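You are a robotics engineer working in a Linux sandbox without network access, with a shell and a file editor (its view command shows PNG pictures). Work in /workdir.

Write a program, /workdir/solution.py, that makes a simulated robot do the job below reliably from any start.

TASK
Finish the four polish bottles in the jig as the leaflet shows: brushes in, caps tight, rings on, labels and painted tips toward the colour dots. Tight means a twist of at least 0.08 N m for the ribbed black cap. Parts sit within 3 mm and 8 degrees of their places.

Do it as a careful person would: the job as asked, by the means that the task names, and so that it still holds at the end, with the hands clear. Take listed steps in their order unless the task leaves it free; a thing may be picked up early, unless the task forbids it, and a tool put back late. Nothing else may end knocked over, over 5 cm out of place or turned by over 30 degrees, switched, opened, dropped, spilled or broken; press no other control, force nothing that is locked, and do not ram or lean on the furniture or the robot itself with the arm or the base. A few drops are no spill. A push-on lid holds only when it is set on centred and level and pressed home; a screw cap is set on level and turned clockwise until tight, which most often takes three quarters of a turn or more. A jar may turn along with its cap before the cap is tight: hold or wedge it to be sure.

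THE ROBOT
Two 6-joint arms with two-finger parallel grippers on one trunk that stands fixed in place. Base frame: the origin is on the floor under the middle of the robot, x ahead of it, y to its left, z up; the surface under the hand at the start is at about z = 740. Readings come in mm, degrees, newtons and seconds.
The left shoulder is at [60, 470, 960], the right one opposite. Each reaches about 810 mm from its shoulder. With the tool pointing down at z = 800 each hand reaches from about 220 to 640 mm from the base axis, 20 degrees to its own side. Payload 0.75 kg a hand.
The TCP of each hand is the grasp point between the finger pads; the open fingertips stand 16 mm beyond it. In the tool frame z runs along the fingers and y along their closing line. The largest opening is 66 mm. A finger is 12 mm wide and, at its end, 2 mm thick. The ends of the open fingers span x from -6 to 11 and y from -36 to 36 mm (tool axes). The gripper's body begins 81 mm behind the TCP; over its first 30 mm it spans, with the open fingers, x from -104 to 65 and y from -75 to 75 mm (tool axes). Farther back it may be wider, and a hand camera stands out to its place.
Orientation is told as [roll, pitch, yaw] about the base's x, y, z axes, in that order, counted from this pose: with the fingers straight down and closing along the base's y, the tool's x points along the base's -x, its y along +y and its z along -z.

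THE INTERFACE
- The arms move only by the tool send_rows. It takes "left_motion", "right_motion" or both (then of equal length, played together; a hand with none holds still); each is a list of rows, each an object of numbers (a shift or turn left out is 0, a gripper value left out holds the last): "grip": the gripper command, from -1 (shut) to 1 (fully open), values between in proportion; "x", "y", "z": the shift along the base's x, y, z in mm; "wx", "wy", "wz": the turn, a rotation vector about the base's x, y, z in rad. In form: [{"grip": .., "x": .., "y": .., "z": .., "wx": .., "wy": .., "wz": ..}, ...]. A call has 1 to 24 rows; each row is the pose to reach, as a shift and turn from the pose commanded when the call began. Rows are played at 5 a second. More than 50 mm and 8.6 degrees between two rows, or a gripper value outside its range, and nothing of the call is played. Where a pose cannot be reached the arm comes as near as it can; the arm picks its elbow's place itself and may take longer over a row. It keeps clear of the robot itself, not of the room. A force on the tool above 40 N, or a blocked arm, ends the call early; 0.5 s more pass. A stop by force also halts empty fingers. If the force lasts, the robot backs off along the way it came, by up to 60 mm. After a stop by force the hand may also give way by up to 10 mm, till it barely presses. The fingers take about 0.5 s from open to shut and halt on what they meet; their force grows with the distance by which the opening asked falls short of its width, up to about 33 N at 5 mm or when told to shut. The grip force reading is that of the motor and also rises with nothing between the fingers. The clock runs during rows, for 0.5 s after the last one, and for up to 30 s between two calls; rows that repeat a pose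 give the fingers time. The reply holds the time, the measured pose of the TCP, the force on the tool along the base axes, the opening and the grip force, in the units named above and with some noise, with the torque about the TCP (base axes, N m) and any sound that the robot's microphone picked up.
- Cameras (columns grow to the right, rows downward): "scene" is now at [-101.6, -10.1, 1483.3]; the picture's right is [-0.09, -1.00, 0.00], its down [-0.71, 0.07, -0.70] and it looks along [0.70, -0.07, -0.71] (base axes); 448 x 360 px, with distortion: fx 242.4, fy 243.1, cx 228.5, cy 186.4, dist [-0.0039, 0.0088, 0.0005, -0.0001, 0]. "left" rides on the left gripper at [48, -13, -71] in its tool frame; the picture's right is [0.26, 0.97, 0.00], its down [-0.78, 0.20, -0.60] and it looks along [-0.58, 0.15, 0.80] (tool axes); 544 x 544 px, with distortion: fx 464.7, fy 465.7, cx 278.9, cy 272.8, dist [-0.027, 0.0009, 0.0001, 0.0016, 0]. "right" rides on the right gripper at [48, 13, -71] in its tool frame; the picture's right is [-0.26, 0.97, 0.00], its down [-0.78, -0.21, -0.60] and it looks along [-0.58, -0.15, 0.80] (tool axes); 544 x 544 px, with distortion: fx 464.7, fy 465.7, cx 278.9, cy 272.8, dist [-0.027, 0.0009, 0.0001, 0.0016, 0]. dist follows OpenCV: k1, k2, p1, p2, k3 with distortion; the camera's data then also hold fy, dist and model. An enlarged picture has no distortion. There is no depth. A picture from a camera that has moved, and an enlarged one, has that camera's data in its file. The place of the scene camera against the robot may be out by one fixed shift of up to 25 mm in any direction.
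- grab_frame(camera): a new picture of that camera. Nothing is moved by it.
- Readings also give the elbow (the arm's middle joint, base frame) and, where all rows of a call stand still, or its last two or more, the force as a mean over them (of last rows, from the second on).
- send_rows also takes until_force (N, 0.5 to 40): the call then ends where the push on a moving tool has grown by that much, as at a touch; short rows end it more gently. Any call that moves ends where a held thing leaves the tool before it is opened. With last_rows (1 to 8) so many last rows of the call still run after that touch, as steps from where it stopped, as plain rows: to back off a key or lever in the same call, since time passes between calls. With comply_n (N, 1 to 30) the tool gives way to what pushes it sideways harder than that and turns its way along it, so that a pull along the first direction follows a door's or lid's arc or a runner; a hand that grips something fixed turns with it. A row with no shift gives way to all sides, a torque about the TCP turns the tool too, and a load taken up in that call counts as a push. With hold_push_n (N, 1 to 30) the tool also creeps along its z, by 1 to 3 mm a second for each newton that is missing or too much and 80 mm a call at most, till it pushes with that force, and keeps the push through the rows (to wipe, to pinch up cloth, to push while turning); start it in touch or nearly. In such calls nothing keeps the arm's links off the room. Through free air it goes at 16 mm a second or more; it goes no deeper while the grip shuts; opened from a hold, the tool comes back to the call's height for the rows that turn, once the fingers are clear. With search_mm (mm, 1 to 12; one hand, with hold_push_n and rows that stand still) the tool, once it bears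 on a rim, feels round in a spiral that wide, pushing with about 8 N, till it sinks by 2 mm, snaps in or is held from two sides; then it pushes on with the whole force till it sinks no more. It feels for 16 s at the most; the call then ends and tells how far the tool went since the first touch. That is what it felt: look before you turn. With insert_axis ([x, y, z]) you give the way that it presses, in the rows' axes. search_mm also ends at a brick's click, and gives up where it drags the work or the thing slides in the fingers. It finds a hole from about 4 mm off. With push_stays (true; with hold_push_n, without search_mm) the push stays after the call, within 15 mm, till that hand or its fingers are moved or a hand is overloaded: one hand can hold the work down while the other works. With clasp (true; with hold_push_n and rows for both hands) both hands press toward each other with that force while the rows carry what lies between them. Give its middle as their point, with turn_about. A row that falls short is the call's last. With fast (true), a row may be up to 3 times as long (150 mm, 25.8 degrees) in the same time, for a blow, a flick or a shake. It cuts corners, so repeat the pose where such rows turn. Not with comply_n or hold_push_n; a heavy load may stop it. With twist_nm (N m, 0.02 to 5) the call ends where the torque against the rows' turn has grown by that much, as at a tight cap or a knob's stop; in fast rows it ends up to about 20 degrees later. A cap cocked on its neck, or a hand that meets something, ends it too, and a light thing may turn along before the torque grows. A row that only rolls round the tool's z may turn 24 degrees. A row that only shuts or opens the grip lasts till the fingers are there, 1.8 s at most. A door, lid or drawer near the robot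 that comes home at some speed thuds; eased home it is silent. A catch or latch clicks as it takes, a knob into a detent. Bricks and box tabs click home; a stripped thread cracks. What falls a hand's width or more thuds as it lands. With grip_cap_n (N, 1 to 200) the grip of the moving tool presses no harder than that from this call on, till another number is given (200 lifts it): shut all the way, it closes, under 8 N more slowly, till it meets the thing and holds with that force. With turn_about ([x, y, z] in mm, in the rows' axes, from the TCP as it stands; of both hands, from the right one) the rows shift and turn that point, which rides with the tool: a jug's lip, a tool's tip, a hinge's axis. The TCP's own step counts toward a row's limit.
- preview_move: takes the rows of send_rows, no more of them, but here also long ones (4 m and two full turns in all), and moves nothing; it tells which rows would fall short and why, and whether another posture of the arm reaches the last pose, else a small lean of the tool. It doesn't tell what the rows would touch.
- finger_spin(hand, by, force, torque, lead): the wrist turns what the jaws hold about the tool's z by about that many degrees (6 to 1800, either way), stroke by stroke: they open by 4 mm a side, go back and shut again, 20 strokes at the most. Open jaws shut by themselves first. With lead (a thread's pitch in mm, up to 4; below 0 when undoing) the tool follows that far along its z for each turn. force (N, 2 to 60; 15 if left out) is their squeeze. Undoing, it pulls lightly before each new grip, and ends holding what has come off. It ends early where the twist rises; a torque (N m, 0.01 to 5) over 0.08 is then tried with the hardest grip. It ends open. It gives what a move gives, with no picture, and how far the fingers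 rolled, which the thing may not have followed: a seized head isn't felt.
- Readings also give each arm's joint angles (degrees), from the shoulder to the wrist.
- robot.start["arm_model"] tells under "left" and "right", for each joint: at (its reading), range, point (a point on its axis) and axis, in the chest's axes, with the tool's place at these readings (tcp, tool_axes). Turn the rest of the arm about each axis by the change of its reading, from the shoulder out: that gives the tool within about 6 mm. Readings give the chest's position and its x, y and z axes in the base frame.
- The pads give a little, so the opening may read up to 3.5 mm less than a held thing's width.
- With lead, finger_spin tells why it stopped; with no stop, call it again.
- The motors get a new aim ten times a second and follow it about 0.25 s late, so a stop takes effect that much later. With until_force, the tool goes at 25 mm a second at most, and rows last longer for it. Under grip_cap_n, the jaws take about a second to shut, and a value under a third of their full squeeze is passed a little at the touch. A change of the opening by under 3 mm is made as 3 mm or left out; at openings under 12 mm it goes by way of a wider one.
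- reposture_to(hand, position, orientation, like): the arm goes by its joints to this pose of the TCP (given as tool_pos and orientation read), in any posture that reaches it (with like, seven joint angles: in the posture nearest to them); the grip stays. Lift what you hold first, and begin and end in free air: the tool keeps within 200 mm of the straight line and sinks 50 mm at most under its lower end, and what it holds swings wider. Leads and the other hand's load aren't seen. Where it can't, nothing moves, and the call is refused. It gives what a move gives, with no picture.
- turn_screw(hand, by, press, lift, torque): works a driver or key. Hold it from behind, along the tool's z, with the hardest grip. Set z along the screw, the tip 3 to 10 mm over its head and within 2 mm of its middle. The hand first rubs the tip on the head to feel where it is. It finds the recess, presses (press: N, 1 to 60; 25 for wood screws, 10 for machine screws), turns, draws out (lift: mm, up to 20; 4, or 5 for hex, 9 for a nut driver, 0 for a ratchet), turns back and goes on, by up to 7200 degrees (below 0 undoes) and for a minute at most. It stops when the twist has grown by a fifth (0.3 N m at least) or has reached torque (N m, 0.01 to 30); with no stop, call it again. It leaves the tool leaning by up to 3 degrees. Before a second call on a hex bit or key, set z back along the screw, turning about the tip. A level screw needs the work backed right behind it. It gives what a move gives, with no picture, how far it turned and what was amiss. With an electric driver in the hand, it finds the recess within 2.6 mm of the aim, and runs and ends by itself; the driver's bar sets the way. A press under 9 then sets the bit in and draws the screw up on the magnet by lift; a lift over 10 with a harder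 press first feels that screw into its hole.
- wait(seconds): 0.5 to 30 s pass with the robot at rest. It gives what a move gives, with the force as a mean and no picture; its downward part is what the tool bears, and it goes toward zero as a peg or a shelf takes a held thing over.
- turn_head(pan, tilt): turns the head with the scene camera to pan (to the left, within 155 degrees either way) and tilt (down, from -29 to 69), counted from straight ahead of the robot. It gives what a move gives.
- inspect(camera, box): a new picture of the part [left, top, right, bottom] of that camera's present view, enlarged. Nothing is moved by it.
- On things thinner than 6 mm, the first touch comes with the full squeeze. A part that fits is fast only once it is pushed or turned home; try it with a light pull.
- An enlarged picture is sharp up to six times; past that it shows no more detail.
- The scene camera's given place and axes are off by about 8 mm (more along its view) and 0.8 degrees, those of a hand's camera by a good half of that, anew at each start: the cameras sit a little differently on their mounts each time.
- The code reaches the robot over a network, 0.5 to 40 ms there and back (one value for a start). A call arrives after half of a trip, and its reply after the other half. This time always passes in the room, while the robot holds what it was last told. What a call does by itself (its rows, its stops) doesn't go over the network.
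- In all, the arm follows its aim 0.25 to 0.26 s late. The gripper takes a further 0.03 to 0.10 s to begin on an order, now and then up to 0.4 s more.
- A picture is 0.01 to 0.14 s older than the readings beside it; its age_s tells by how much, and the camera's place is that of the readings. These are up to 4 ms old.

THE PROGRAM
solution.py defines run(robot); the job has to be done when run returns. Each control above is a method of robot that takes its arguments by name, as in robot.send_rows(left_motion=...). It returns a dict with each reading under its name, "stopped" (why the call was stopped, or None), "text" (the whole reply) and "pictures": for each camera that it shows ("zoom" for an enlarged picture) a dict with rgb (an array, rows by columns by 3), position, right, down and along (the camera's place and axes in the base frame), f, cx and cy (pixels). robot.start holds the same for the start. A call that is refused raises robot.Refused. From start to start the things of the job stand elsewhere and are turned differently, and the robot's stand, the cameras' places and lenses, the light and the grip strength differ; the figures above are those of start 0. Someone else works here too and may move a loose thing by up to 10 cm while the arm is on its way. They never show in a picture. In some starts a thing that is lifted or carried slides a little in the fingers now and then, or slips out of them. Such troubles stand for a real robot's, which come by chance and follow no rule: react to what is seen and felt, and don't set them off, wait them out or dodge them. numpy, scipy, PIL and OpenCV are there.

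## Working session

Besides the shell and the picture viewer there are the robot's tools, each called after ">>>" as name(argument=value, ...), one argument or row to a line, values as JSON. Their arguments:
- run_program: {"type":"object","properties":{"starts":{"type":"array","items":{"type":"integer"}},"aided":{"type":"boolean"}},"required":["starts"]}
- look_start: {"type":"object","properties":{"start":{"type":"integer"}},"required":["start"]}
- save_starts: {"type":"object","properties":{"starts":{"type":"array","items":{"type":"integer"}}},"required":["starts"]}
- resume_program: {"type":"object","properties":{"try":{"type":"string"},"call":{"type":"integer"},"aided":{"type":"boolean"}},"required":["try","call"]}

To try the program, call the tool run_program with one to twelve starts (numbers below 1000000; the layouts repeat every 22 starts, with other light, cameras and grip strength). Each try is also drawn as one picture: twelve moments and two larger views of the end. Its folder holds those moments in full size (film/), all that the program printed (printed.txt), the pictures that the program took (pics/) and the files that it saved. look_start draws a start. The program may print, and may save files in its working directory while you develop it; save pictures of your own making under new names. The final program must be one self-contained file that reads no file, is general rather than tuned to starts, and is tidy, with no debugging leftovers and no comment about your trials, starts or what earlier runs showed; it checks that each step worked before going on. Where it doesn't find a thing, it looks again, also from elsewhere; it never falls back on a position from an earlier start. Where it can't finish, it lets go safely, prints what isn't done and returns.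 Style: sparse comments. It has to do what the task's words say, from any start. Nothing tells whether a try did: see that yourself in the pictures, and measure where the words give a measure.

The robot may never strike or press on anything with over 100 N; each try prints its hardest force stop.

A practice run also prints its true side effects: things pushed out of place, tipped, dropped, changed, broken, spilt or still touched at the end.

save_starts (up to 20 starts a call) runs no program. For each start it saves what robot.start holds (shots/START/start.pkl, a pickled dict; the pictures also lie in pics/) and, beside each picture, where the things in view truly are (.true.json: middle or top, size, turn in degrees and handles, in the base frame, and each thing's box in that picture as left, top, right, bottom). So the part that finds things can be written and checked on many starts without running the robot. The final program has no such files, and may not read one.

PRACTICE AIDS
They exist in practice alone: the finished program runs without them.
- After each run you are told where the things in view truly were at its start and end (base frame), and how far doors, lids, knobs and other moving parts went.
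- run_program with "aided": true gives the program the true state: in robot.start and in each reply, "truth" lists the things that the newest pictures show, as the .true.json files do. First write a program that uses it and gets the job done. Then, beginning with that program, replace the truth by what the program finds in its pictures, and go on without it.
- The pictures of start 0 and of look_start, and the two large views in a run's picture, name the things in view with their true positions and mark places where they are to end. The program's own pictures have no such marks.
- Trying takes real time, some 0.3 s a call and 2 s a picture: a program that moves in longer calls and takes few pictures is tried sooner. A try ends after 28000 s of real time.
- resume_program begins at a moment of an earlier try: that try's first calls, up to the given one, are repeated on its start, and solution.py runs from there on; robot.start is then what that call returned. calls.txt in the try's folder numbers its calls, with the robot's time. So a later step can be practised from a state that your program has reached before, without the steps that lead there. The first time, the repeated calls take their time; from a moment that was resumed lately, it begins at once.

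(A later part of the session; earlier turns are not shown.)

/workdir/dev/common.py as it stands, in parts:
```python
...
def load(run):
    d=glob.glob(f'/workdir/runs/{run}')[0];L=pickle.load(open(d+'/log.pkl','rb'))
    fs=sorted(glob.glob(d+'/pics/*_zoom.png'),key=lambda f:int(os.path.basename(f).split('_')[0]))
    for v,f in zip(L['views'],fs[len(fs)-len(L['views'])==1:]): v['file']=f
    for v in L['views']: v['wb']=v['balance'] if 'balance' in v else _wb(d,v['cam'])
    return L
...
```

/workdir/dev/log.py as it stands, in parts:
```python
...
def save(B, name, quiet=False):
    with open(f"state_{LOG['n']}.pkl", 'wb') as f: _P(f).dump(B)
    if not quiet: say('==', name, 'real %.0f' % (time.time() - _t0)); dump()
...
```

>>> run_program(
  starts=[2220,2221,2222,2223,2224,2225,2226,2227,2228,2229,2230,2231],
)

```text
start 2220: the program ran to its end; ended at 2292 s after 1518 calls; force stops 0; side effects: none; picture: runs/067_start2220/film.png
truly, at the start (base frame, mm): capping jig middle [544.0, 99.0, 752.0], turned -39.0 degrees; square pink bottle middle [669.0, 300.0, 772.0], turned -143.0 degrees; pink swatch ring middle [539.0, 378.0, 753.0], turned -101.0 degrees; square teal bottle middle [477.0, 272.0, 772.0], turned -90.0 degrees; bottle brush middle [543.0, -209.0, 778.0], turned -90.0 degrees; teal swatch ring middle [656.0, 372.0, 753.0], turned 4.0 degrees; square purple bottle middle [731.0, 253.0, 765.0], turned 91.0 degrees; bottle brush middle [609.0, -209.0, 778.0], turned -90.0 degrees; purple swatch ring middle [478.0, 327.0, 753.0], turned 175.0 degrees; square orange bottle middle [543.0, 272.0, 772.0], turned -90.0 degrees; bottle brush middle [675.0, -209.0, 778.0], turned -90.0 degrees; orange swatch ring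 middle [608.0, 375.0, 753.0], turned -6.0 degrees; ribbed black cap middle [453.0, -243.0, 758.0], turned 22.0 degrees; ribbed black cap middle [561.0, -365.0, 750.0], turned 142.0 degrees; ribbed black cap middle [483.0, -179.0, 758.0], turned -67.0 degrees; ribbed black cap middle [526.0, -262.0, 758.0], turned 148.0 degrees
truly, at the end (base frame, mm): capping jig middle [538.0, 92.0, 752.0], turned -38.0 degrees; square pink bottle middle [454.0, 159.0, 773.0], turned -38.0 degrees; pink swatch ring middle [448.0, 150.0, 790.0], turned -35.0 degrees; square teal bottle middle [511.0, 116.0, 773.0], turned -38.0 degrees; teal swatch ring middle [505.0, 106.0, 790.0], turned -36.0 degrees; square purple bottle middle [568.0, 71.0, 773.0], turned -38.0 degrees; purple swatch ring middle [560.0, 63.0, 790.0], turned -39.0 degrees; square orange bottle middle [624.0, 27.0, 773.0], turned -38.0 degrees; orange swatch ring middle [617.0, 20.0, 790.0], turned -40.0 degrees; ribbed black cap middle [454.0, 159.0, 803.0], turned -68.0 degrees; ribbed black cap middle [511.0, 115.0, 803.0], turned -2.0 degrees; ribbed black cap middle [624.0, 27.0, 803.0], turned -174.0 degrees; ribbed black cap middle [568.0, 71.0, 803.0], turned -9.0 degrees; black powder jar middle [446.0, -490.0, 761.0], turned -90.0 degrees; purple powder jar middle [446.0, -555.0, 761.0], turned -90.0 degrees; yellow powder jar middle [511.0, -490.0, 761.0], turned -90.0 degrees
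All four bottles are finished.

start 2221: the program ran to its end; ended at 2520 s after 1695 calls; force stops 0; side effects: none; picture: runs/067_start2221/film.png
truly, at the start (base frame, mm): capping jig middle [578.0, 59.0, 752.0], turned 82.0 degrees; square pink bottle middle [574.0, 284.0, 772.0], turned -4.0 degrees; bottle brush middle [477.0, -209.0, 778.0], turned -90.0 degrees; pink swatch ring middle [542.0, 348.0, 753.0], turned -90.0 degrees; square teal bottle middle [477.0, 272.0, 772.0], turned -90.0 degrees; bottle brush middle [543.0, -209.0, 778.0], turned -90.0 degrees; teal swatch ring middle [692.0, 364.0, 753.0], turned 14.0 degrees; square purple bottle middle [633.0, 257.0, 772.0], turned 114.0 degrees; bottle brush middle [609.0, -209.0, 778.0], turned -90.0 degrees; purple swatch ring middle [476.0, 348.0, 753.0], turned -90.0 degrees; square orange bottle middle [525.0, 242.0, 772.0], turned -164.0 degrees; bottle brush middle [675.0, -209.0, 778.0], turned -90.0 degrees; orange swatch ring middle [643.0, 352.0, 753.0], turned -178.0 degrees; ribbed black cap middle [515.0, -338.0, 750.0], turned -46.0 degrees; ribbed black cap middle [419.0, -209.0, 750.0], turned -176.0 degrees; ribbed black cap middle [412.0, -263.0, 750.0], turned -156.0 degrees
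truly, at the end (base frame, mm): capping jig middle [588.0, 57.0, 752.0], turned 80.0 degrees; square pink bottle middle [568.0, -49.0, 773.0], turned 80.0 degrees; pink swatch ring middle [579.0, -50.0, 790.0], turned 80.0 degrees; square teal bottle middle [579.0, 22.0, 773.0], turned 80.0 degrees; teal swatch ring middle [589.0, 20.0, 790.0], turned 78.0 degrees; square purple bottle middle [591.0, 93.0, 773.0], turned 80.0 degrees; purple swatch ring middle [601.0, 90.0, 790.0], turned 81.0 degrees; square orange bottle middle [603.0, 164.0, 773.0], turned 80.0 degrees; orange swatch ring middle [613.0, 162.0, 790.0], turned 82.0 degrees; ribbed black cap middle [591.0, 93.0, 803.0], turned 171.0 degrees; ribbed black cap middle [579.0, 22.0, 803.0], turned 78.0 degrees; ribbed black cap middle [568.0, -49.0, 803.0], turned 106.0 degrees; ribbed black cap middle [603.0, 164.0, 803.0], turned -23.0 degrees; black powder jar middle [446.0, -490.0, 761.0], turned -90.0 degrees; purple powder jar middle [446.0, -555.0, 761.0], turned -90.0 degrees; yellow powder jar middle [511.0, -490.0, 761.0], turned -90.0 degrees
All four bottles are finished.

start 2222: the program ran to its end; ended at 2624 s after 1759 calls; force stops 0; side effects: none; picture: runs/067_start2222/film.png
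truly, at the start (base frame, mm): capping jig middle [527.0, 71.0, 752.0], turned -37.0 degrees; square pink bottle middle [625.0, 238.0, 772.0], turned 152.0 degrees; pink swatch ring middle [542.0, 348.0, 753.0], turned -90.0 degrees; square teal bottle middle [477.0, 272.0, 772.0], turned -90.0 degrees; teal swatch ring middle [713.0, 373.0, 753.0], turned -60.0 degrees; square purple bottle middle [702.0, 277.0, 772.0], turned 101.0 degrees; purple swatch ring middle [476.0, 348.0, 753.0], turned -90.0 degrees; square orange bottle middle [623.0, 296.0, 772.0], turned 150.0 degrees; bottle brush middle [675.0, -209.0, 778.0], turned -90.0 degrees; orange swatch ring middle [538.0, 293.0, 753.0], turned -14.0 degrees; ribbed black cap middle [396.0, -312.0, 750.0], turned -11.0 degrees; ribbed black cap middle [530.0, -243.0, 758.0], turned 138.0 degrees; ribbed black cap middle [432.0, -276.0, 755.0], turned 119.0 degrees; ribbed black cap middle [446.0, -242.0, 758.0], turned -25.0 degrees; bottle board middle [576.0, 310.0, 744.0], turned -90.0 degrees; brush board middle [576.0, -245.0, 765.0], turned -90.0 degrees
truly, at the end (base frame, mm): capping jig middle [527.0, 71.0, 752.0], turned -35.0 degrees; square pink bottle middle [440.0, 135.0, 773.0], turned -35.0 degrees; pink swatch ring middle [433.0, 125.0, 790.0], turned -34.0 degrees; square teal bottle middle [499.0, 93.0, 773.0], turned -35.0 degrees; teal swatch ring middle [492.0, 84.0, 790.0], turned -33.0 degrees; square purple bottle middle [558.0, 52.0, 773.0], turned -35.0 degrees; purple swatch ring middle [553.0, 43.0, 790.0], turned -32.0 degrees; square orange bottle middle [617.0, 11.0, 773.0], turned -35.0 degrees; orange swatch ring middle [609.0, 2.0, 790.0], turned -38.0 degrees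; ribbed black cap middle [440.0, 135.0, 803.0], turned 144.0 degrees; ribbed black cap middle [558.0, 52.0, 803.0], turned -12.0 degrees; ribbed black cap middle [617.0, 11.0, 803.0], turned 154.0 degrees; ribbed black cap middle [499.0, 93.0, 803.0], turned 10.0 degrees; black powder jar middle [446.0, -490.0, 761.0], turned -90.0 degrees; purple powder jar middle [446.0, -555.0, 761.0], turned -90.0 degrees; yellow powder jar middle [511.0, -490.0, 761.0], turned -90.0 degrees
All four bottles are finished.

start 2223: the program ran to its end; ended at 2677 s after 1815 calls; force stops 0; side effects: none; picture: runs/067_start2223/film.png
truly, at the start (base frame, mm): capping jig middle [538.0, 131.0, 752.0], turned 13.0 degrees; square pink bottle middle [609.0, 272.0, 772.0], turned -90.0 degrees; pink swatch ring middle [542.0, 348.0, 753.0], turned -90.0 degrees; square teal bottle middle [477.0, 272.0, 772.0], turned -90.0 degrees; teal swatch ring middle [686.0, 369.0, 753.0], turned 0.0 degrees; square purple bottle middle [669.0, 243.0, 772.0], turned -24.0 degrees; purple swatch ring middle [476.0, 348.0, 753.0], turned -90.0 degrees; square orange bottle middle [543.0, 272.0, 772.0], turned -90.0 degrees; orange swatch ring middle [608.0, 348.0, 753.0], turned -90.0 degrees; ribbed black cap middle [496.0, -156.0, 754.0], turned 46.0 degrees; ribbed black cap middle [427.0, -161.0, 750.0], turned 153.0 degrees; ribbed black cap middle [459.0, -339.0, 750.0], turned -56.0 degrees; ribbed black cap middle [498.0, -295.0, 758.0], turned 150.0 degrees; purple powder jar middle [446.0, -555.0, 761.0], turned -90.0 degrees; black powder jar middle [446.0, -490.0, 761.0], turned -90.0 degrees; beige powder jar middle [511.0, -555.0, 761.0], turned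 -90.0 degrees
truly, at the end (base frame, mm): capping jig middle [545.0, 136.0, 752.0], turned 12.0 degrees; square pink bottle middle [440.0, 117.0, 773.0], turned 12.0 degrees; pink swatch ring middle [442.0, 108.0, 790.0], turned 12.0 degrees; square teal bottle middle [510.0, 132.0, 773.0], turned 12.0 degrees; teal swatch ring middle [512.0, 123.0, 790.0], turned 12.0 degrees; square purple bottle middle [579.0, 147.0, 773.0], turned 12.0 degrees; purple swatch ring middle [581.0, 137.0, 790.0], turned 9.0 degrees; square orange bottle middle [650.0, 162.0, 773.0], turned 12.0 degrees; orange swatch ring middle [651.0, 152.0, 790.0], turned 8.0 degrees; ribbed black cap middle [650.0, 162.0, 803.0], turned -154.0 degrees; ribbed black cap middle [579.0, 147.0, 803.0], turned -34.0 degrees; ribbed black cap middle [440.0, 117.0, 803.0], turned 117.0 degrees; ribbed black cap middle [510.0, 132.0, 803.0], turned -108.0 degrees; black powder jar middle [446.0, -490.0, 761.0], turned -90.0 degrees; purple powder jar middle [446.0, -555.0, 761.0], turned -90.0 degrees; yellow powder jar middle [511.0, -490.0, 761.0], turned -90.0 degrees
All four bottles are finished.

start 2224: the program ran to its end; ended at 2426 s after 1555 calls; force stops 0; side effects: none; picture: runs/067_start2224/film.png
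truly, at the start (base frame, mm): capping jig middle [552.0, -5.0, 752.0], turned 156.0 degrees; square pink bottle middle [614.0, 304.0, 772.0], turned -18.0 degrees; bottle brush middle [472.0, -197.0, 778.0], turned -90.0 degrees; pink swatch ring middle [673.0, 313.0, 753.0], turned 88.0 degrees; square teal bottle middle [477.0, 272.0, 772.0], turned -90.0 degrees; bottle brush middle [538.0, -197.0, 778.0], turned -90.0 degrees; teal swatch ring middle [708.0, 381.0, 754.0], turned -9.0 degrees; square purple bottle middle [557.0, 323.0, 772.0], turned -68.0 degrees; bottle brush middle [604.0, -196.0, 778.0], turned -90.0 degrees; purple swatch ring middle [620.0, 365.0, 753.0], turned -82.0 degrees; square orange bottle middle [552.0, 241.0, 772.0], turned 4.0 degrees; bottle brush middle [670.0, -196.0, 778.0], turned -90.0 degrees; orange swatch ring middle [538.0, 385.0, 754.0], turned -14.0 degrees; ribbed black cap middle [491.0, -252.0, 758.0], turned 108.0 degrees; ribbed black cap middle [539.0, -269.0, 766.0], turned -90.0 degrees; ribbed black cap middle [493.0, -395.0, 750.0], turned -85.0 degrees
truly, at the end (base frame, mm): capping jig middle [543.0, -15.0, 752.0], turned 148.0 degrees; square pink bottle middle [632.0, -74.0, 773.0], turned 148.0 degrees; pink swatch ring middle [637.0, -64.0, 790.0], turned 152.0 degrees; square teal bottle middle [571.0, -36.0, 773.0], turned 148.0 degrees; teal swatch ring middle [575.0, -26.0, 790.0], turned 149.0 degrees; square purple bottle middle [510.0, 2.0, 773.0], turned 148.0 degrees; purple swatch ring middle [515.0, 12.0, 790.0], turned 147.0 degrees; square orange bottle middle [449.0, 41.0, 773.0], turned 148.0 degrees; orange swatch ring middle [454.0, 50.0, 790.0], turned 148.0 degrees;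 ribbed black cap middle [510.0, 2.0, 803.0], turned -11.0 degrees; ribbed black cap middle [449.0, 41.0, 803.0], turned -138.0 degrees; ribbed black cap middle [571.0, -36.0, 803.0], turned 149.0 degrees; ribbed black cap middle [632.0, -74.0, 803.0], turned 135.0 degrees; black powder jar middle [446.0, -490.0, 761.0], turned -90.0 degrees; purple powder jar middle [446.0, -555.0, 761.0], turned -90.0 degrees; yellow powder jar middle [511.0, -490.0, 761.0], turned -90.0 degrees
All four bottles are finished.

start 2225: the program ran to its end; ended at 2400 s after 1576 calls; force stops 0; side effects: none; picture: runs/067_start2225/film.png
truly, at the start (base frame, mm): capping jig middle [566.0, 30.0, 752.0], turned -90.0 degrees; square pink bottle middle [526.0, 223.0, 769.0], turned -46.0 degrees; pink swatch ring middle [551.0, 301.0, 753.0], turned -105.0 degrees; square teal bottle middle [476.0, 293.0, 772.0], turned 149.0 degrees; bottle brush middle [543.0, -209.0, 778.0], turned -90.0 degrees; teal swatch ring middle [674.0, 348.0, 753.0], turned -90.0 degrees; square purple bottle middle [630.0, 297.0, 772.0], turned -136.0 degrees; bottle brush middle [609.0, -209.0, 778.0], turned -90.0 degrees; purple swatch ring middle [477.0, 364.0, 753.0], turned -95.0 degrees; square orange bottle middle [648.0, 203.0, 754.0], turned -142.0 degrees; bottle brush middle [675.0, -209.0, 778.0], turned -90.0 degrees; orange swatch ring middle [575.0, 400.0, 747.0], turned -176.0 degrees; ribbed black cap middle [544.0, -291.0, 758.0], turned -129.0 degrees; ribbed black cap middle [398.0, -200.0, 750.0], turned -2.0 degrees; ribbed black cap middle [483.0, -264.0, 758.0], turned 65.0 degrees; ribbed black cap middle [675.0, -281.0, 766.0], turned -90.0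 degrees
truly, at the end (base frame, mm): capping jig middle [566.0, 32.0, 752.0], turned -90.0 degrees; square pink bottle middle [570.0, 139.0, 773.0], turned -90.0 degrees; pink swatch ring middle [560.0, 139.0, 790.0], turned -90.0 degrees; square teal bottle middle [569.0, 67.0, 773.0], turned -90.0 degrees; teal swatch ring middle [557.0, 67.0, 790.0], turned -91.0 degrees; square purple bottle middle [568.0, -3.0, 773.0], turned -90.0 degrees; purple swatch ring middle [557.0, -2.0, 790.0], turned -94.0 degrees; square orange bottle middle [569.0, -76.0, 773.0], turned -90.0 degrees; orange swatch ring middle [558.0, -74.0, 790.0], turned -92.0 degrees; ribbed black cap middle [568.0, -3.0, 803.0], turned -75.0 degrees; ribbed black cap middle [570.0, 139.0, 803.0], turned 155.0 degrees; ribbed black cap middle [569.0, 67.0, 803.0], turned -61.0 degrees; ribbed black cap middle [569.0, -76.0, 803.0], turned 144.0 degrees; black powder jar middle [446.0, -490.0, 761.0], turned -90.0 degrees; purple powder jar middle [446.0, -555.0, 761.0], turned -90.0 degrees; yellow powder jar middle [511.0, -490.0, 761.0], turned -90.0 degrees
All four bottles are finished.

start 2226: the program ran to its end; ended at 2670 s after 1799 calls; force stops 0; side effects: none; picture: runs/067_start2226/film.png
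truly, at the start (base frame, mm): capping jig middle [544.0, -64.0, 752.0], turned -171.0 degrees; square pink bottle middle [485.0, 290.0, 772.0], turned -171.0 degrees; bottle brush middle [477.0, -209.0, 778.0], turned -90.0 degrees; pink swatch ring middle [487.0, 232.0, 753.0], turned -11.0 degrees; square teal bottle middle [577.0, 420.0, 754.0], turned -106.0 degrees; bottle brush middle [543.0, -209.0, 778.0], turned -90.0 degrees; teal swatch ring middle [593.0, 311.0, 753.0], turned 27.0 degrees; square purple bottle middle [529.0, 308.0, 772.0], turned -92.0 degrees; bottle brush middle [609.0, -209.0, 778.0], turned -90.0 degrees; purple swatch ring middle [476.0, 348.0, 753.0], turned -90.0 degrees; square orange bottle middle [624.0, 221.0, 768.0], turned 142.0 degrees; bottle brush middle [675.0, -209.0, 778.0], turned -90.0 degrees; orange swatch ring middle [690.0, 278.0, 753.0], turned -25.0 degrees; ribbed black cap middle [495.0, -252.0, 758.0], turned 85.0 degrees; ribbed black cap middle [398.0, -271.0, 750.0], turned -23.0 degrees; ribbed black cap middle [555.0, -324.0, 755.0], turned -59.0 degrees
truly, at the end (base frame, mm): capping jig middle [544.0, -54.0, 752.0], turned -174.0 degrees; square pink bottle middle [652.0, -45.0, 773.0], turned -174.0 degrees; pink swatch ring middle [649.0, -35.0, 790.0], turned -172.0 degrees; square teal bottle middle [580.0, -53.0, 773.0], turned -174.0 degrees; teal swatch ring middle [578.0, -42.0, 790.0], turned -173.0 degrees; square purple bottle middle [508.0, -60.0, 773.0], turned -174.0 degrees; purple swatch ring middle [506.0, -49.0, 790.0], turned -174.0 degrees; square orange bottle middle [437.0, -67.0, 773.0], turned -174.0 degrees; orange swatch ring middle [436.0, -56.0, 790.0], turned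 -178.0 degrees; ribbed black cap middle [508.0, -60.0, 803.0], turned -159.0 degrees; ribbed black cap middle [580.0, -53.0, 803.0], turned -128.0 degrees; ribbed black cap middle [437.0, -67.0, 803.0], turned 106.0 degrees; black powder jar middle [446.0, -490.0, 761.0], turned -90.0 degrees; purple powder jar middle [446.0, -555.0, 761.0], turned -90.0 degrees; yellow powder jar middle [511.0, -490.0, 761.0], turned -90.0 degrees; beige powder jar middle [511.0, -555.0, 761.0], turned -90.0 degrees
All four bottles are finished.

start 2227: the program ran to its end; ended at 2423 s after 1547 calls; force stops 0; side effects: none; picture: runs/067_start2227/film.png
truly, at the start (base frame, mm): capping jig middle [530.0, 61.0, 752.0], turned 42.0 degrees; square pink bottle middle [493.0, 342.0, 772.0], turned 163.0 degrees; bottle brush middle [477.0, -209.0, 778.0], turned -90.0 degrees; pink swatch ring middle [585.0, 376.0, 753.0], turned -38.0 degrees; square teal bottle middle [514.0, 421.0, 754.0], turned -81.0 degrees; bottle brush middle [543.0, -209.0, 778.0], turned -90.0 degrees; teal swatch ring middle [680.0, 329.0, 753.0], turned 56.0 degrees; square purple bottle middle [485.0, 261.0, 772.0], turned -42.0 degrees; bottle brush middle [609.0, -209.0, 778.0], turned -90.0 degrees; purple swatch ring middle [641.0, 402.0, 747.0], turned -176.0 degrees; square orange bottle middle [553.0, 294.0, 772.0], turned 67.0 degrees; bottle brush middle [675.0, -209.0, 778.0], turned -90.0 degrees; orange swatch ring middle [556.0, 223.0, 749.0], turned -62.0 degrees; ribbed black cap middle [444.0, -129.0, 750.0], turned -49.0 degrees; ribbed black cap middle [518.0, -258.0, 758.0], turned 133.0 degrees; ribbed black cap middle [498.0, -304.0, 758.0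], turned 132.0 degrees
truly, at the end (base frame, mm): capping jig middle [527.0, 56.0, 752.0], turned 43.0 degrees; square pink bottle middle [446.0, -16.0, 773.0], turned 43.0 degrees; pink swatch ring middle [452.0, -24.0, 790.0], turned 42.0 degrees; square teal bottle middle [498.0, 33.0, 773.0], turned 43.0 degrees; teal swatch ring middle [504.0, 25.0, 790.0], turned 40.0 degrees; square purple bottle middle [551.0, 83.0, 773.0], turned 43.0 degrees; purple swatch ring middle [557.0, 74.0, 790.0], turned 43.0 degrees; square orange bottle middle [603.0, 132.0, 773.0], turned 43.0 degrees; orange swatch ring middle [609.0, 124.0, 790.0], turned 42.0 degrees; ribbed black cap middle [551.0, 83.0, 803.0], turned 133.0 degrees; ribbed black cap middle [498.0, 33.0, 803.0], turned -86.0 degrees; ribbed black cap middle [446.0, -16.0, 803.0], turned 72.0 degrees; ribbed black cap middle [603.0, 132.0, 803.0], turned -121.0 degrees; black powder jar middle [446.0, -490.0, 761.0], turned -90.0 degrees; purple powder jar middle [446.0, -555.0, 761.0], turned -90.0 degrees; yellow powder jar middle [511.0, -490.0, 761.0], turned -90.0 degrees
All four bottles are finished.

start 2228: the program ran to its end; ended at 2738 s after 1844 calls; force stops 0; side effects: none; picture: runs/067_start2228/film.png
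truly, at the start (base frame, mm): capping jig middle [566.0, -39.0, 752.0], turned -6.0 degrees; square pink bottle middle [645.0, 267.0, 772.0], turned 3.0 degrees; pink swatch ring middle [542.0, 348.0, 753.0], turned -90.0 degrees; square teal bottle middle [466.0, 195.0, 754.0], turned -99.0 degrees; teal swatch ring middle [635.0, 395.0, 749.0], turned 108.0 degrees; square purple bottle middle [705.0, 300.0, 772.0], turned 171.0 degrees; purple swatch ring middle [476.0, 348.0, 753.0], turned -90.0 degrees; square orange bottle middle [707.0, 353.0, 772.0], turned 112.0 degrees; orange swatch ring middle [554.0, 289.0, 753.0], turned 142.0 degrees; ribbed black cap middle [532.0, -367.0, 750.0], turned 108.0 degrees; ribbed black cap middle [531.0, -170.0, 757.0], turned 83.0 degrees; ribbed black cap middle [448.0, -244.0, 758.0], turned -89.0 degrees; ribbed black cap middle [530.0, -278.0, 758.0], turned 157.0 degrees; purple powder jar middle [446.0, -555.0, 761.0], turned -90.0 degrees; stepped side middle [539.0, -619.0, 801.0], turned -90.0 degrees; stepped side middle [539.0, -671.0, 801.0], turned -90.0 degrees
truly, at the end (base frame, mm): capping jig middle [566.0, -50.0, 752.0], turned -5.0 degrees; square pink bottle middle [458.0, -38.0, 773.0], turned -5.0 degrees; pink swatch ring middle [456.0, -48.0, 790.0], turned -6.0 degrees; square teal bottle middle [530.0, -44.0, 773.0], turned -5.0 degrees; teal swatch ring middle [528.0, -54.0, 790.0], turned -7.0 degrees; square purple bottle middle [602.0, -50.0, 773.0], turned -5.0 degrees; purple swatch ring middle [600.0, -60.0, 790.0], turned -6.0 degrees; square orange bottle middle [673.0, -55.0, 773.0], turned -5.0 degrees; orange swatch ring middle [671.0, -65.0, 790.0], turned -10.0 degrees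; ribbed black cap middle [530.0, -44.0, 803.0], turned 161.0 degrees; ribbed black cap middle [673.0, -55.0, 803.0], turned -166.0 degrees; ribbed black cap middle [458.0, -38.0, 803.0], turned -133.0 degrees; ribbed black cap middle [602.0, -50.0, 803.0], turned -104.0 degrees; black powder jar middle [446.0, -490.0, 761.0], turned -90.0 degrees; purple powder jar middle [446.0, -555.0, 761.0], turned -90.0 degrees; yellow powder jar middle [511.0, -490.0, 761.0], turned -90.0 degrees
All four bottles are finished.

start 2229: the program ran to its end; ended at 2548 s after 1706 calls; force stops 0; side effects: none; picture: runs/067_start2229/film.png
truly, at the start (base frame, mm): capping jig middle [548.0, -37.0, 752.0], turned 168.0 degrees; square pink bottle middle [620.0, 268.0, 772.0], turned -88.0 degrees; pink swatch ring middle [628.0, 226.0, 751.0], turned 89.0 degrees; square teal bottle middle [488.0, 263.0, 772.0], turned -88.0 degrees; bottle brush middle [543.0, -209.0, 778.0], turned -90.0 degrees; teal swatch ring middle [704.0, 276.0, 753.0], turned 8.0 degrees; square purple bottle middle [561.0, 313.0, 772.0], turned 131.0 degrees; bottle brush middle [609.0, -209.0, 778.0], turned -90.0 degrees; purple swatch ring middle [494.0, 390.0, 747.0], turned -137.0 degrees; square orange bottle middle [554.0, 265.0, 772.0], turned -88.0 degrees; bottle brush middle [675.0, -209.0, 778.0], turned -90.0 degrees; orange swatch ring middle [579.0, 393.0, 748.0], turned 134.0 degrees; ribbed black cap middle [505.0, -294.0, 758.0], turned 21.0 degrees; ribbed black cap middle [563.0, -359.0, 750.0], turned 92.0 degrees; ribbed black cap middle [444.0, -286.0, 758.0], turned 4.0 degrees; ribbed black cap middle [526.0, -166.0, 755.0], turned 55.0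 degrees
truly, at the end (base frame, mm): capping jig middle [541.0, -40.0, 752.0], turned 158.0 degrees; square pink bottle middle [640.0, -83.0, 773.0], turned 158.0 degrees; pink swatch ring middle [643.0, -73.0, 790.0], turned 155.0 degrees; square teal bottle middle [573.0, -55.0, 773.0], turned 158.0 degrees; teal swatch ring middle [576.0, -44.0, 790.0], turned 159.0 degrees; square purple bottle middle [507.0, -28.0, 773.0], turned 158.0 degrees; purple swatch ring middle [512.0, -17.0, 790.0], turned 156.0 degrees; square orange bottle middle [441.0, -1.0, 773.0], turned 158.0 degrees; orange swatch ring middle [445.0, 10.0, 790.0], turned 160.0 degrees; ribbed black cap middle [573.0, -55.0, 803.0], turned 9.0 degrees; ribbed black cap middle [507.0, -28.0, 803.0], turned 146.0 degrees; ribbed black cap middle [441.0, -1.0, 803.0], turned 24.0 degrees; ribbed black cap middle [640.0, -83.0, 803.0], turned 0.0 degrees; black powder jar middle [446.0, -490.0, 761.0], turned -90.0 degrees; purple powder jar middle [446.0, -555.0, 761.0], turned -90.0 degrees; yellow powder jar middle [511.0, -490.0, 761.0], turned -90.0 degrees
All four bottles are finished.

start 2230: the program ran to its end; ended at 2783 s after 1829 calls; force stops 0; side effects: none; picture: runs/067_start2230/film.png
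truly, at the start (base frame, mm): capping jig middle [553.0, 94.0, 752.0], turned -6.0 degrees; square pink bottle middle [606.0, 269.0, 772.0], turned -88.0 degrees; pink swatch ring middle [536.0, 343.0, 753.0], turned -88.0 degrees; square teal bottle middle [474.0, 265.0, 772.0], turned -88.0 degrees; teal swatch ring middle [649.0, 369.0, 753.0], turned 86.0 degrees; square purple bottle middle [713.0, 203.0, 754.0], turned 27.0 degrees; bottle brush middle [609.0, -209.0, 778.0], turned -90.0 degrees; purple swatch ring middle [470.0, 341.0, 753.0], turned -88.0 degrees; square orange bottle middle [527.0, 252.0, 772.0], turned 153.0 degrees; bottle brush middle [675.0, -209.0, 778.0], turned -90.0 degrees; orange swatch ring middle [603.0, 314.0, 753.0], turned -78.0 degrees; ribbed black cap middle [546.0, -245.0, 758.0], turned 117.0 degrees; ribbed black cap middle [419.0, -273.0, 750.0], turned -175.0 degrees; ribbed black cap middle [543.0, -305.0, 758.0], turned 148.0 degrees; ribbed black cap middle [461.0, -360.0, 750.0], turned 52.0 degrees; bottle board middle [571.0, 306.0, 744.0], turned -88.0 degrees
truly, at the end (base frame, mm): capping jig middle [558.0, 88.0, 752.0], turned -7.0 degrees; square pink bottle middle [451.0, 104.0, 773.0], turned -7.0 degrees; pink swatch ring middle [450.0, 93.0, 790.0], turned -5.0 degrees; square teal bottle middle [522.0, 95.0, 773.0], turned -7.0 degrees; teal swatch ring middle [521.0, 84.0, 790.0], turned -6.0 degrees; square purple bottle middle [594.0, 86.0, 773.0], turned -7.0 degrees; purple swatch ring middle [591.0, 75.0, 790.0], turned -9.0 degrees; square orange bottle middle [665.0, 77.0, 773.0], turned -7.0 degrees; orange swatch ring middle [663.0, 65.0, 790.0], turned -8.0 degrees; ribbed black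 cap middle [665.0, 77.0, 803.0], turned 34.0 degrees; ribbed black cap middle [451.0, 104.0, 803.0], turned -165.0 degrees; ribbed black cap middle [594.0, 86.0, 803.0], turned -24.0 degrees; ribbed black cap middle [522.0, 95.0, 803.0], turned -88.0 degrees; black powder jar middle [446.0, -490.0, 761.0], turned -90.0 degrees; purple powder jar middle [446.0, -555.0, 761.0], turned -90.0 degrees; yellow powder jar middle [511.0, -490.0, 761.0], turned -90.0 degrees
All four bottles are finished.

start 2231: the program ran to its end; ended at 2366 s after 1547 calls; force stops 0; side effects: none; picture: runs/067_start2231/film.png
truly, at the start (base frame, mm): capping jig middle [555.0, -5.0, 752.0], turned -131.0 degrees; square pink bottle middle [592.0, 262.0, 772.0], turned 151.0 degrees; pink swatch ring middle [542.0, 348.0, 753.0], turned -90.0 degrees; square teal bottle middle [478.0, 315.0, 772.0], turned -142.0 degrees; bottle brush middle [543.0, -209.0, 778.0], turned -90.0 degrees; teal swatch ring middle [682.0, 376.0, 753.0], turned 150.0 degrees; square purple bottle middle [644.0, 192.0, 754.0], turned 175.0 degrees; bottle brush middle [609.0, -209.0, 778.0], turned -90.0 degrees; purple swatch ring middle [528.0, 392.0, 751.0], turned -94.0 degrees; square orange bottle middle [543.0, 272.0, 772.0], turned -90.0 degrees; bottle brush middle [675.0, -209.0, 778.0], turned -90.0 degrees; orange swatch ring middle [599.0, 331.0, 753.0], turned -172.0 degrees; ribbed black cap middle [520.0, -306.0, 758.0], turned 51.0 degrees; ribbed black cap middle [368.0, -200.0, 750.0], turned 169.0 degrees; ribbed black cap middle [609.0, -281.0, 766.0], turned -90.0 degrees; ribbed black cap middle [365.0, -342.0, 750.0], turned -144.0 degrees
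truly, at the end (base frame, mm): capping jig middle [544.0, 3.0, 752.0], turned -125.0 degrees; square pink bottle middle [607.0, 90.0, 773.0], turned -125.0 degrees; pink swatch ring middle [598.0, 95.0, 790.0], turned -122.0 degrees; square teal bottle middle [566.0, 30.0, 773.0], turned -125.0 degrees; teal swatch ring middle [557.0, 36.0, 790.0], turned -124.0 degrees; square purple bottle middle [525.0, -29.0, 773.0], turned -125.0 degrees; purple swatch ring middle [516.0, -22.0, 790.0], turned -125.0 degrees; square orange bottle middle [485.0, -88.0, 773.0], turned -124.0 degrees; orange swatch ring middle [476.0, -82.0, 790.0], turned -125.0 degrees; ribbed black cap middle [525.0, -29.0, 803.0], turned -61.0 degrees; ribbed black cap middle [566.0, 30.0, 803.0], turned -77.0 degrees; ribbed black cap middle [485.0, -88.0, 803.0], turned 71.0 degrees; ribbed black cap middle [607.0, 90.0, 803.0], turned -10.0 degrees; black powder jar middle [446.0, -490.0, 761.0], turned -90.0 degrees; purple powder jar middle [446.0, -555.0, 761.0], turned -90.0 degrees; yellow powder jar middle [511.0, -490.0, 761.0], turned -90.0 degrees
All four bottles are finished.
```

```bash
cd /workdir && cmp solution.py dev/final_candidate4.py && ls runs/067_start2226 runs/067_start2226/film && cat runs/067_start2226/printed.txt | tail -5 && tail -5 runs/067_start2226/calls.txt | cut -c1-300; cat dev/ok.py | head -60
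```

```text
runs/067_start2226:
calls.txt
film
film.png
pics
printed.txt
solution.py

runs/067_start2226/film:
00_0s.png
01_55s.png
02_139s.png
03_236s.png
04_375s.png
05_714s.png
06_885s.png
07_1209s.png
08_1486s.png
09_1827s.png
10_2497s.png
11_2670s.png
All four bottles are finished.
1795 2660.2 s send_rows
1796 2660.2 s inspect
1797 2663.9 s send_rows
1798 2663.9 s inspect
1799 2669.6 s send_rows
#!/usr/bin/env python3
# ok.py NNN : checks the last logged truth of each run
import sys,glob,pickle,os,re
import numpy as np
for d in sorted(glob.glob(f'/workdir/runs/{sys.argv[1]}_*')):
    print(os.path.basename(d), sorted(os.listdir(d))[:0], open(d+'/printed.txt').read().strip()[-150:])
```

View /workdir/runs/067_start2226/film.png

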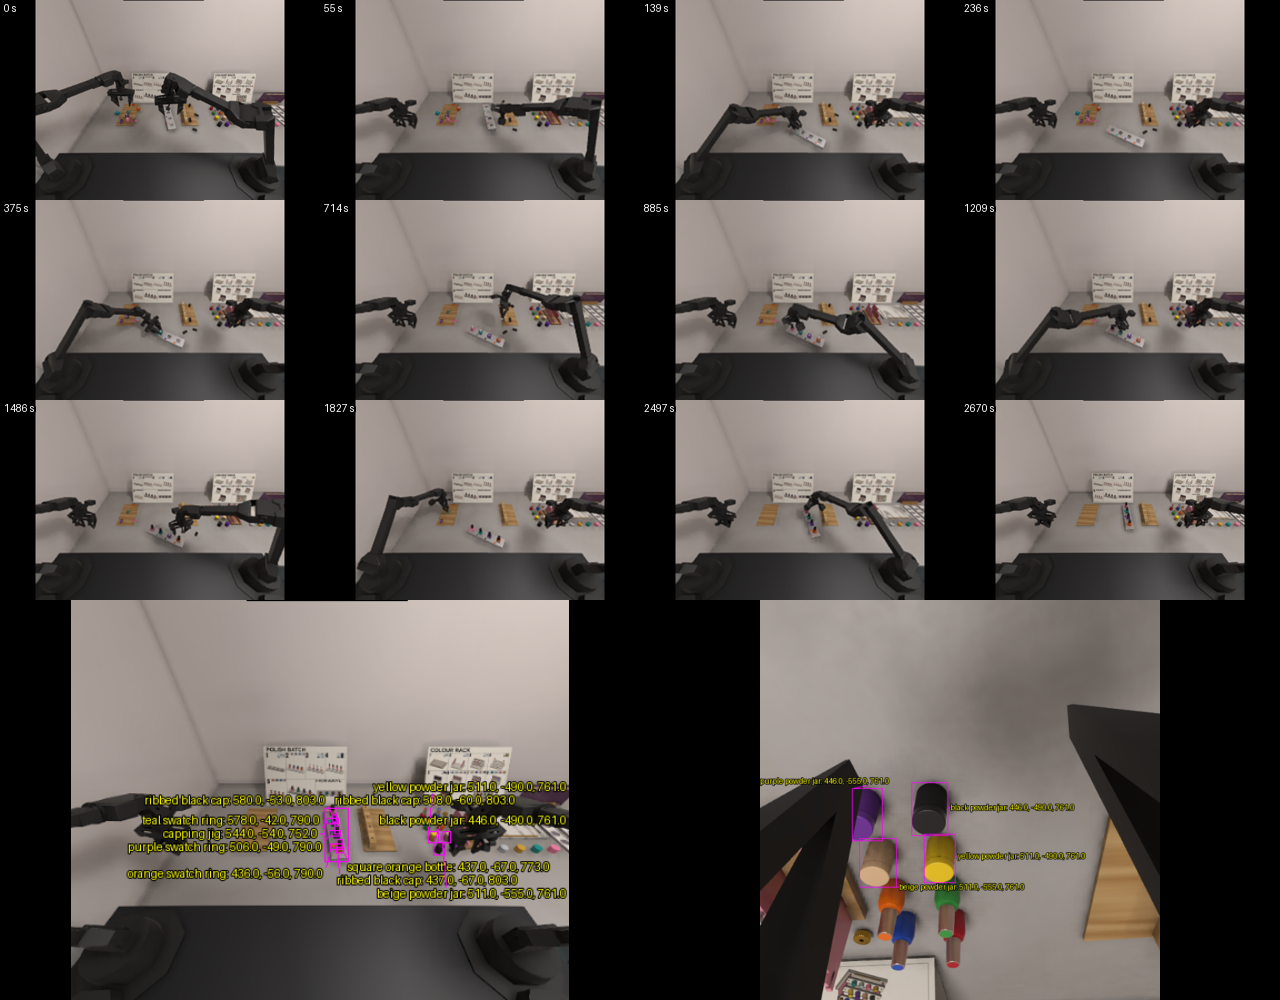

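```bash
cd /workdir && for d in runs/067_*; do echo $d $(ls $d/pics/*.png | wc -l) $(ls $d/pics/*.png | sort -V | tail -2 | xargs -n1 basename); done; cat dev/sheet.py | head -40; grep -v -E "send_rows$|inspect$" runs/067_start2226/calls.txt | head; python3 - <<'E'
import glob,re
from PIL import Image, ImageDraw
fs=sorted(glob.glob('/workdir/runs/067_start2226/pics/*.png'),key=lambda f:int(re.findall(r'(\d+)_[a-z]+\.png',f)[0]))[-9:]
S=Image.new('RGB',(1350,1350))
for i,f in enumerate(fs):
    im=Image.open(f).convert('RGB'); im.thumbnail((450,450)); ImageDraw.Draw(im).text((3,3),f.split('/')[-1],fill=(255,255,0)); S.paste(im,(450*(i%3),450*(i//3)))
S.save('/workdir/m1.png')
E
```

```text
runs/067_start2220 172 1573_zoom.png 1586_zoom.png
runs/067_start2221 177 1765_zoom.png 1767_zoom.png
runs/067_start2222 217 1815_zoom.png 1830_zoom.png
runs/067_start2223 200 1885_zoom.png 1887_zoom.png
runs/067_start2224 177 1624_zoom.png 1626_zoom.png
runs/067_start2225 182 1633_zoom.png 1646_zoom.png
runs/067_start2226 203 1869_zoom.png 1871_zoom.png
runs/067_start2227 170 1614_zoom.png 1616_zoom.png
runs/067_start2228 224 1914_zoom.png 1916_zoom.png
runs/067_start2229 210 1770_zoom.png 1775_zoom.png
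runs/067_start2230 224 1899_zoom.png 1901_zoom.png
runs/067_start2231 182 1616_zoom.png 1618_zoom.png
# sheet RUN centre[,centre...] before after : pictures around picture numbers
import sys, glob, json, os
from PIL import Image, ImageDraw
rows=[]
b,a=int(sys.argv[1]),int(sys.argv[2])
for spec in sys.argv[3:]:
    run,c=spec.split(':'); c=int(c)
    fs=sorted(glob.glob(f'runs/0*_start{run}/pics/*_zoom.png'), key=lambda f:(f.split('/')[1],int(os.path.basename(f).split('_')[0])))
    fs=[f for f in fs if f.split('/')[1]==fs[0].split('/')[1]]
    ns=[int(os.path.basename(f).split('_')[0]) for f in fs]; i=ns.index(c)
    rows.append([(run,ns[k],fs[k]) for k in range(max(i-b,0),min(i+a+1,len(fs)))])
S=1800//(a+b+1)
out=Image.new('RGB',(S*(a+b+1),S*len(rows))); d=ImageDraw.Draw(out)
for r,row in enumerate(rows):
    for k,(run,n,f) in enumerate(row):
        out.paste(Image.open(f).resize((S,S)),(k*S,r*S)); d.text((k*S+2,r*S+2),f'{run}:{n}',fill='yellow')
out.save('m1.png')
```

View /workdir/m1.png

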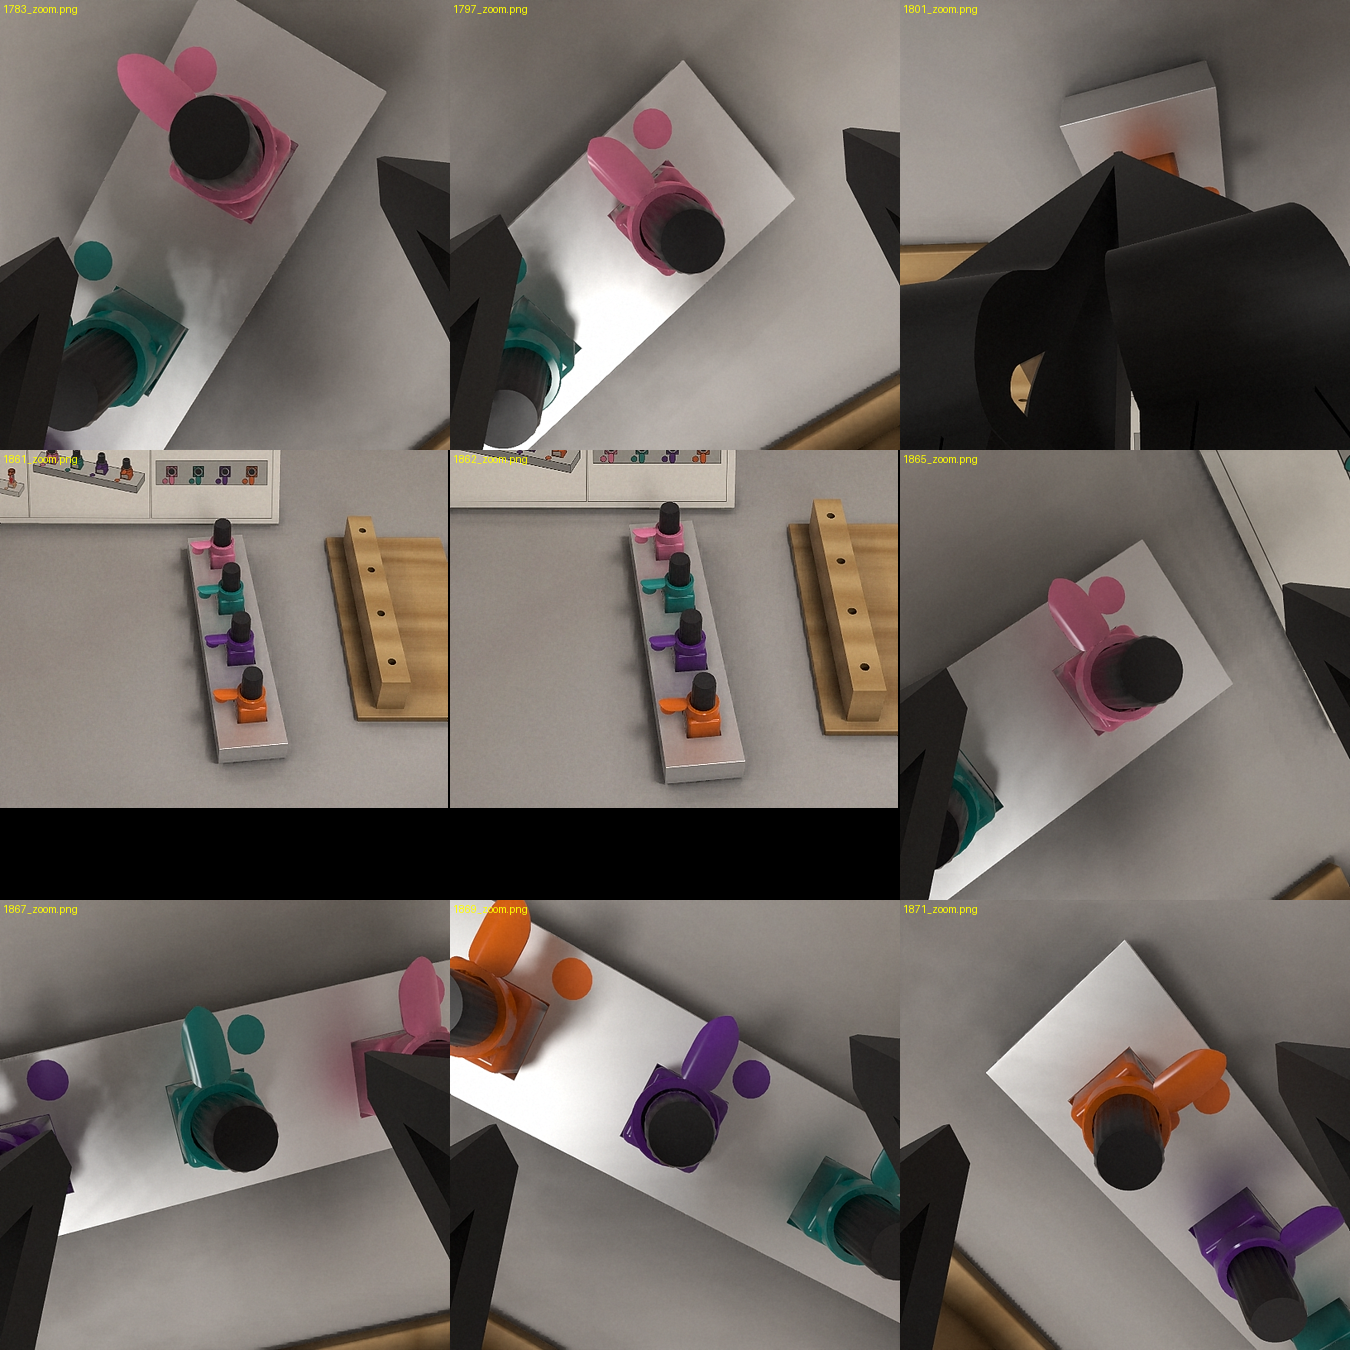

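```bash
cd /workdir && cat > dev/end067.py <<'E'
import numpy as np
# start: jig start, jig end, bottles (x,y,yaw), rings (x,y,yaw)
D={
2220:((544,99,-39),(538,92,-38),[(454,159,-38),(511,116,-38),(568,71,-38),(624,27,-38)],[(448,150,-35),(505,106,-36),(560,63,-39),(617,20,-40)]),
2221:((578,59,82),(588,57,80),[(568,-49,80),(579,22,80),(591,93,80),(603,164,80)],[(579,-50,80),(589,20,78),(601,90,81),(613,162,82)]),
2222:((527,71,-37),(527,71,-35),[(440,135,-35),(499,93,-35),(558,52,-35),(617,11,-35)],[(433,125,-34),(492,84,-33),(553,43,-32),(609,2,-38)]),
2223:((538,131,13),(545,136,12),[(440,117,12),(510,132,12),(579,147,12),(650,162,12)],[(442,108,12),(512,123,12),(581,137,9),(651,152,8)]),
2224:((552,-5,156),(543,-15,148),[(632,-74,148),(571,-36,148),(510,2,148),(449,41,148)],[(637,-64,152),(575,-26,149),(515,12,147),(454,50,148)]),
2225:((566,30,-90),(566,32,-90),[(570,139,-90),(569,67,-90),(568,-3,-90),(569,-76,-90)],[(560,139,-90),(557,67,-91),(557,-2,-94),(558,-74,-92)]),
2226:((544,-64,-171),(544,-54,-174),[(652,-45,-174),(580,-53,-174),(508,-60,-174),(437,-67,-174)],[(649,-35,-172),(578,-42,-173),(506,-49,-174),(436,-56,-178)]),
2227:((530,61,42),(527,56,43),[(446,-16,43),(498,33,43),(551,83,43),(603,132,43)],[(452,-24,42),(504,25,40),(557,74,43),(609,124,42)]),
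2228:((566,-39,-6),(566,-50,-5),[(458,-38,-5),(530,-44,-5),(602,-50,-5),(673,-55,-5)],[(456,-48,-6),(528,-54,-7),(600,-60,-6),(671,-65,-10)]),
2229:((548,-37,168),(541,-40,158),[(640,-83,158),(573,-55,158),(507,-28,158),(441,-1,158)],[(643,-73,155),(576,-44,159),(512,-17,156),(445,10,160)]),
2230:((553,94,-6),(558,88,-7),[(451,104,-7),(522,95,-7),(594,86,-7),(665,77,-7)],[(450,93,-5),(521,84,-6),(591,75,-9),(663,65,-8)]),
2231:((555,-5,-131),(544,3,-125),[(607,90,-125),(566,30,-125),(525,-29,-125),(485,-88,-124)],[(598,95,-122),(557,36,-124),(516,-22,-125),(476,-82,-125)]),
}
w=lambda a:(a+180)%360-180
rot=lambda a:np.exp(1j*np.radians(a))
for s,(j0,j,B,R) in D.items():
    o=complex(*j[:2])
    db=[abs((complex(*b[:2])-o)/rot(j[2])-complex((i-1.5)*72,3)) for i,b in enumerate(B)]
    dr=[abs(complex(*r[:2])+11.3j*rot(r[2])-complex(*b[:2])) for r,b in zip(R,B)]
    print(s,'jig %.0f mm %d deg'%(abs(o-complex(*j0[:2])),abs(w(j[2]-j0[2]))),'| bottles %.1f mm %d deg'%(max(db),max(abs(w(b[2]-j[2])) for b in B)),'| rings %.1f mm %d deg'%(max(dr),max(abs(w(r[2]-j[2])) for r in R)))
E
python3 dev/end067.py
python3 - <<'E'
import glob,json,os
for d in sorted(glob.glob('/workdir/runs/067_*')):
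    fs=sorted(glob.glob(d+'/pics/*_zoom.json'),key=lambda f:int(os.path.basename(f).split('_')[0]))
    sc=[int(os.path.basename(f).split('_')[0]) for f in fs if json.load(open(f))['position'][2]>1400]
    g=[]
    for n in sc:
        if g and n-g[-1][-1]<8: g[-1].append(n)
        else: g.append([n])
    print(d[-4:],' '.join(f'{a[0]}x{len(a)}' for a in g))
E
```

```text
2220 jig 9 mm 1 deg | bottles 2.0 mm 0 deg | rings 1.7 mm 3 deg
2221 jig 10 mm 2 deg | bottles 1.7 mm 0 deg | rings 1.7 mm 2 deg
2222 jig 0 mm 2 deg | bottles 1.1 mm 0 deg | rings 1.1 mm 3 deg
2223 jig 9 mm 1 deg | bottles 1.4 mm 0 deg | rings 2.1 mm 4 deg
2224 jig 13 mm 8 deg | bottles 1.5 mm 0 deg | rings 1.8 mm 4 deg
2225 jig 2 mm 0 deg | bottles 1.4 mm 0 deg | rings 1.6 mm 4 deg
2226 jig 10 mm 3 deg | bottles 1.3 mm 0 deg | rings 1.9 mm 4 deg
2227 jig 6 mm 1 deg | bottles 1.0 mm 0 deg | rings 1.9 mm 3 deg
2228 jig 11 mm 1 deg | bottles 1.7 mm 0 deg | rings 1.5 mm 5 deg
2229 jig 8 mm 10 deg | bottles 1.8 mm 0 deg | rings 1.8 mm 3 deg
2230 jig 8 mm 1 deg | bottles 1.0 mm 0 deg | rings 1.2 mm 2 deg
2231 jig 14 mm 6 deg | bottles 1.4 mm 1 deg | rings 1.1 mm 3 deg
2220 4x2 37x7 68x2 92x2 1323x5 1376x2 1427x2 1479x2 1525x2 1562x2
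2221 4x2 37x7 68x2 91x2 1299x6 1366x3 1474x3 1529x2 1618x2 1703x2 1756x2
2222 4x2 39x13 77x2 101x2 995x7 1357x2 1375x5 1453x2 1511x2 1565x2 1585x2 1606x2 1658x2 1711x2 1737x2 1756x2 1774x2 1794x2 1812x2
2223 4x2 37x7 68x2 86x2 106x2 122x2 1450x6 1492x3 1577x2 1627x2 1677x2 1710x2 1785x2 1835x2 1877x2
2224 4x2 41x7 73x2 92x2 113x2 1315x2 1369x6 1410x3 1470x2 1513x2 1548x2 1615x2
2225 4x2 37x7 68x2 94x2 1182x6 1327x2 1345x7 1421x2 1480x2 1512x2 1531x2 1597x2
2226 4x2 38x7 66x2 88x2 106x2 458x1 897x2 1464x2 1502x5 1545x2 1577x2 1595x2 1646x2 1717x2 1746x2 1780x2 1861x2
2227 4x2 43x7 70x2 90x2 108x2 1318x2 1430x6 1469x2 1522x2 1565x2 1604x2
2228 4x2 36x7 69x2 91x2 110x2 1049x14 1369x2 1456x2 1495x5 1544x2 1635x2 1702x2 1746x2 1829x2 1906x2
2229 4x2 39x9 73x2 96x2 112x2 128x2 533x4 686x2 900x2 1058x4 1291x2 1396x3 1442x3 1496x6 1578x3 1630x2 1676x2 1720x2 1763x2
2230 4x2 37x7 66x2 88x2 532x2 1396x2 1416x5 1467x2 1531x2 1598x2 1646x2 1687x2 1716x2 1779x2 1815x2 1851x2 1891x2
2231 4x2 41x7 69x2 90x2 106x2 125x2 230x2 240x2 280x4 1344x5 1386x2 1465x2 1513x2 1563x2 1606x2
```

```bash
cd /workdir && python3 dev/sheet.py 4 2 2222:995 2225:1182 2228:1049 2229:533 2229:1058 2231:280 && cp m1.png m2.png && python3 dev/sheet.py 5 1 2226:458 2226:897 2229:686 2229:900 2230:532 2231:230 2231:240
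```

```text
(no output)
```

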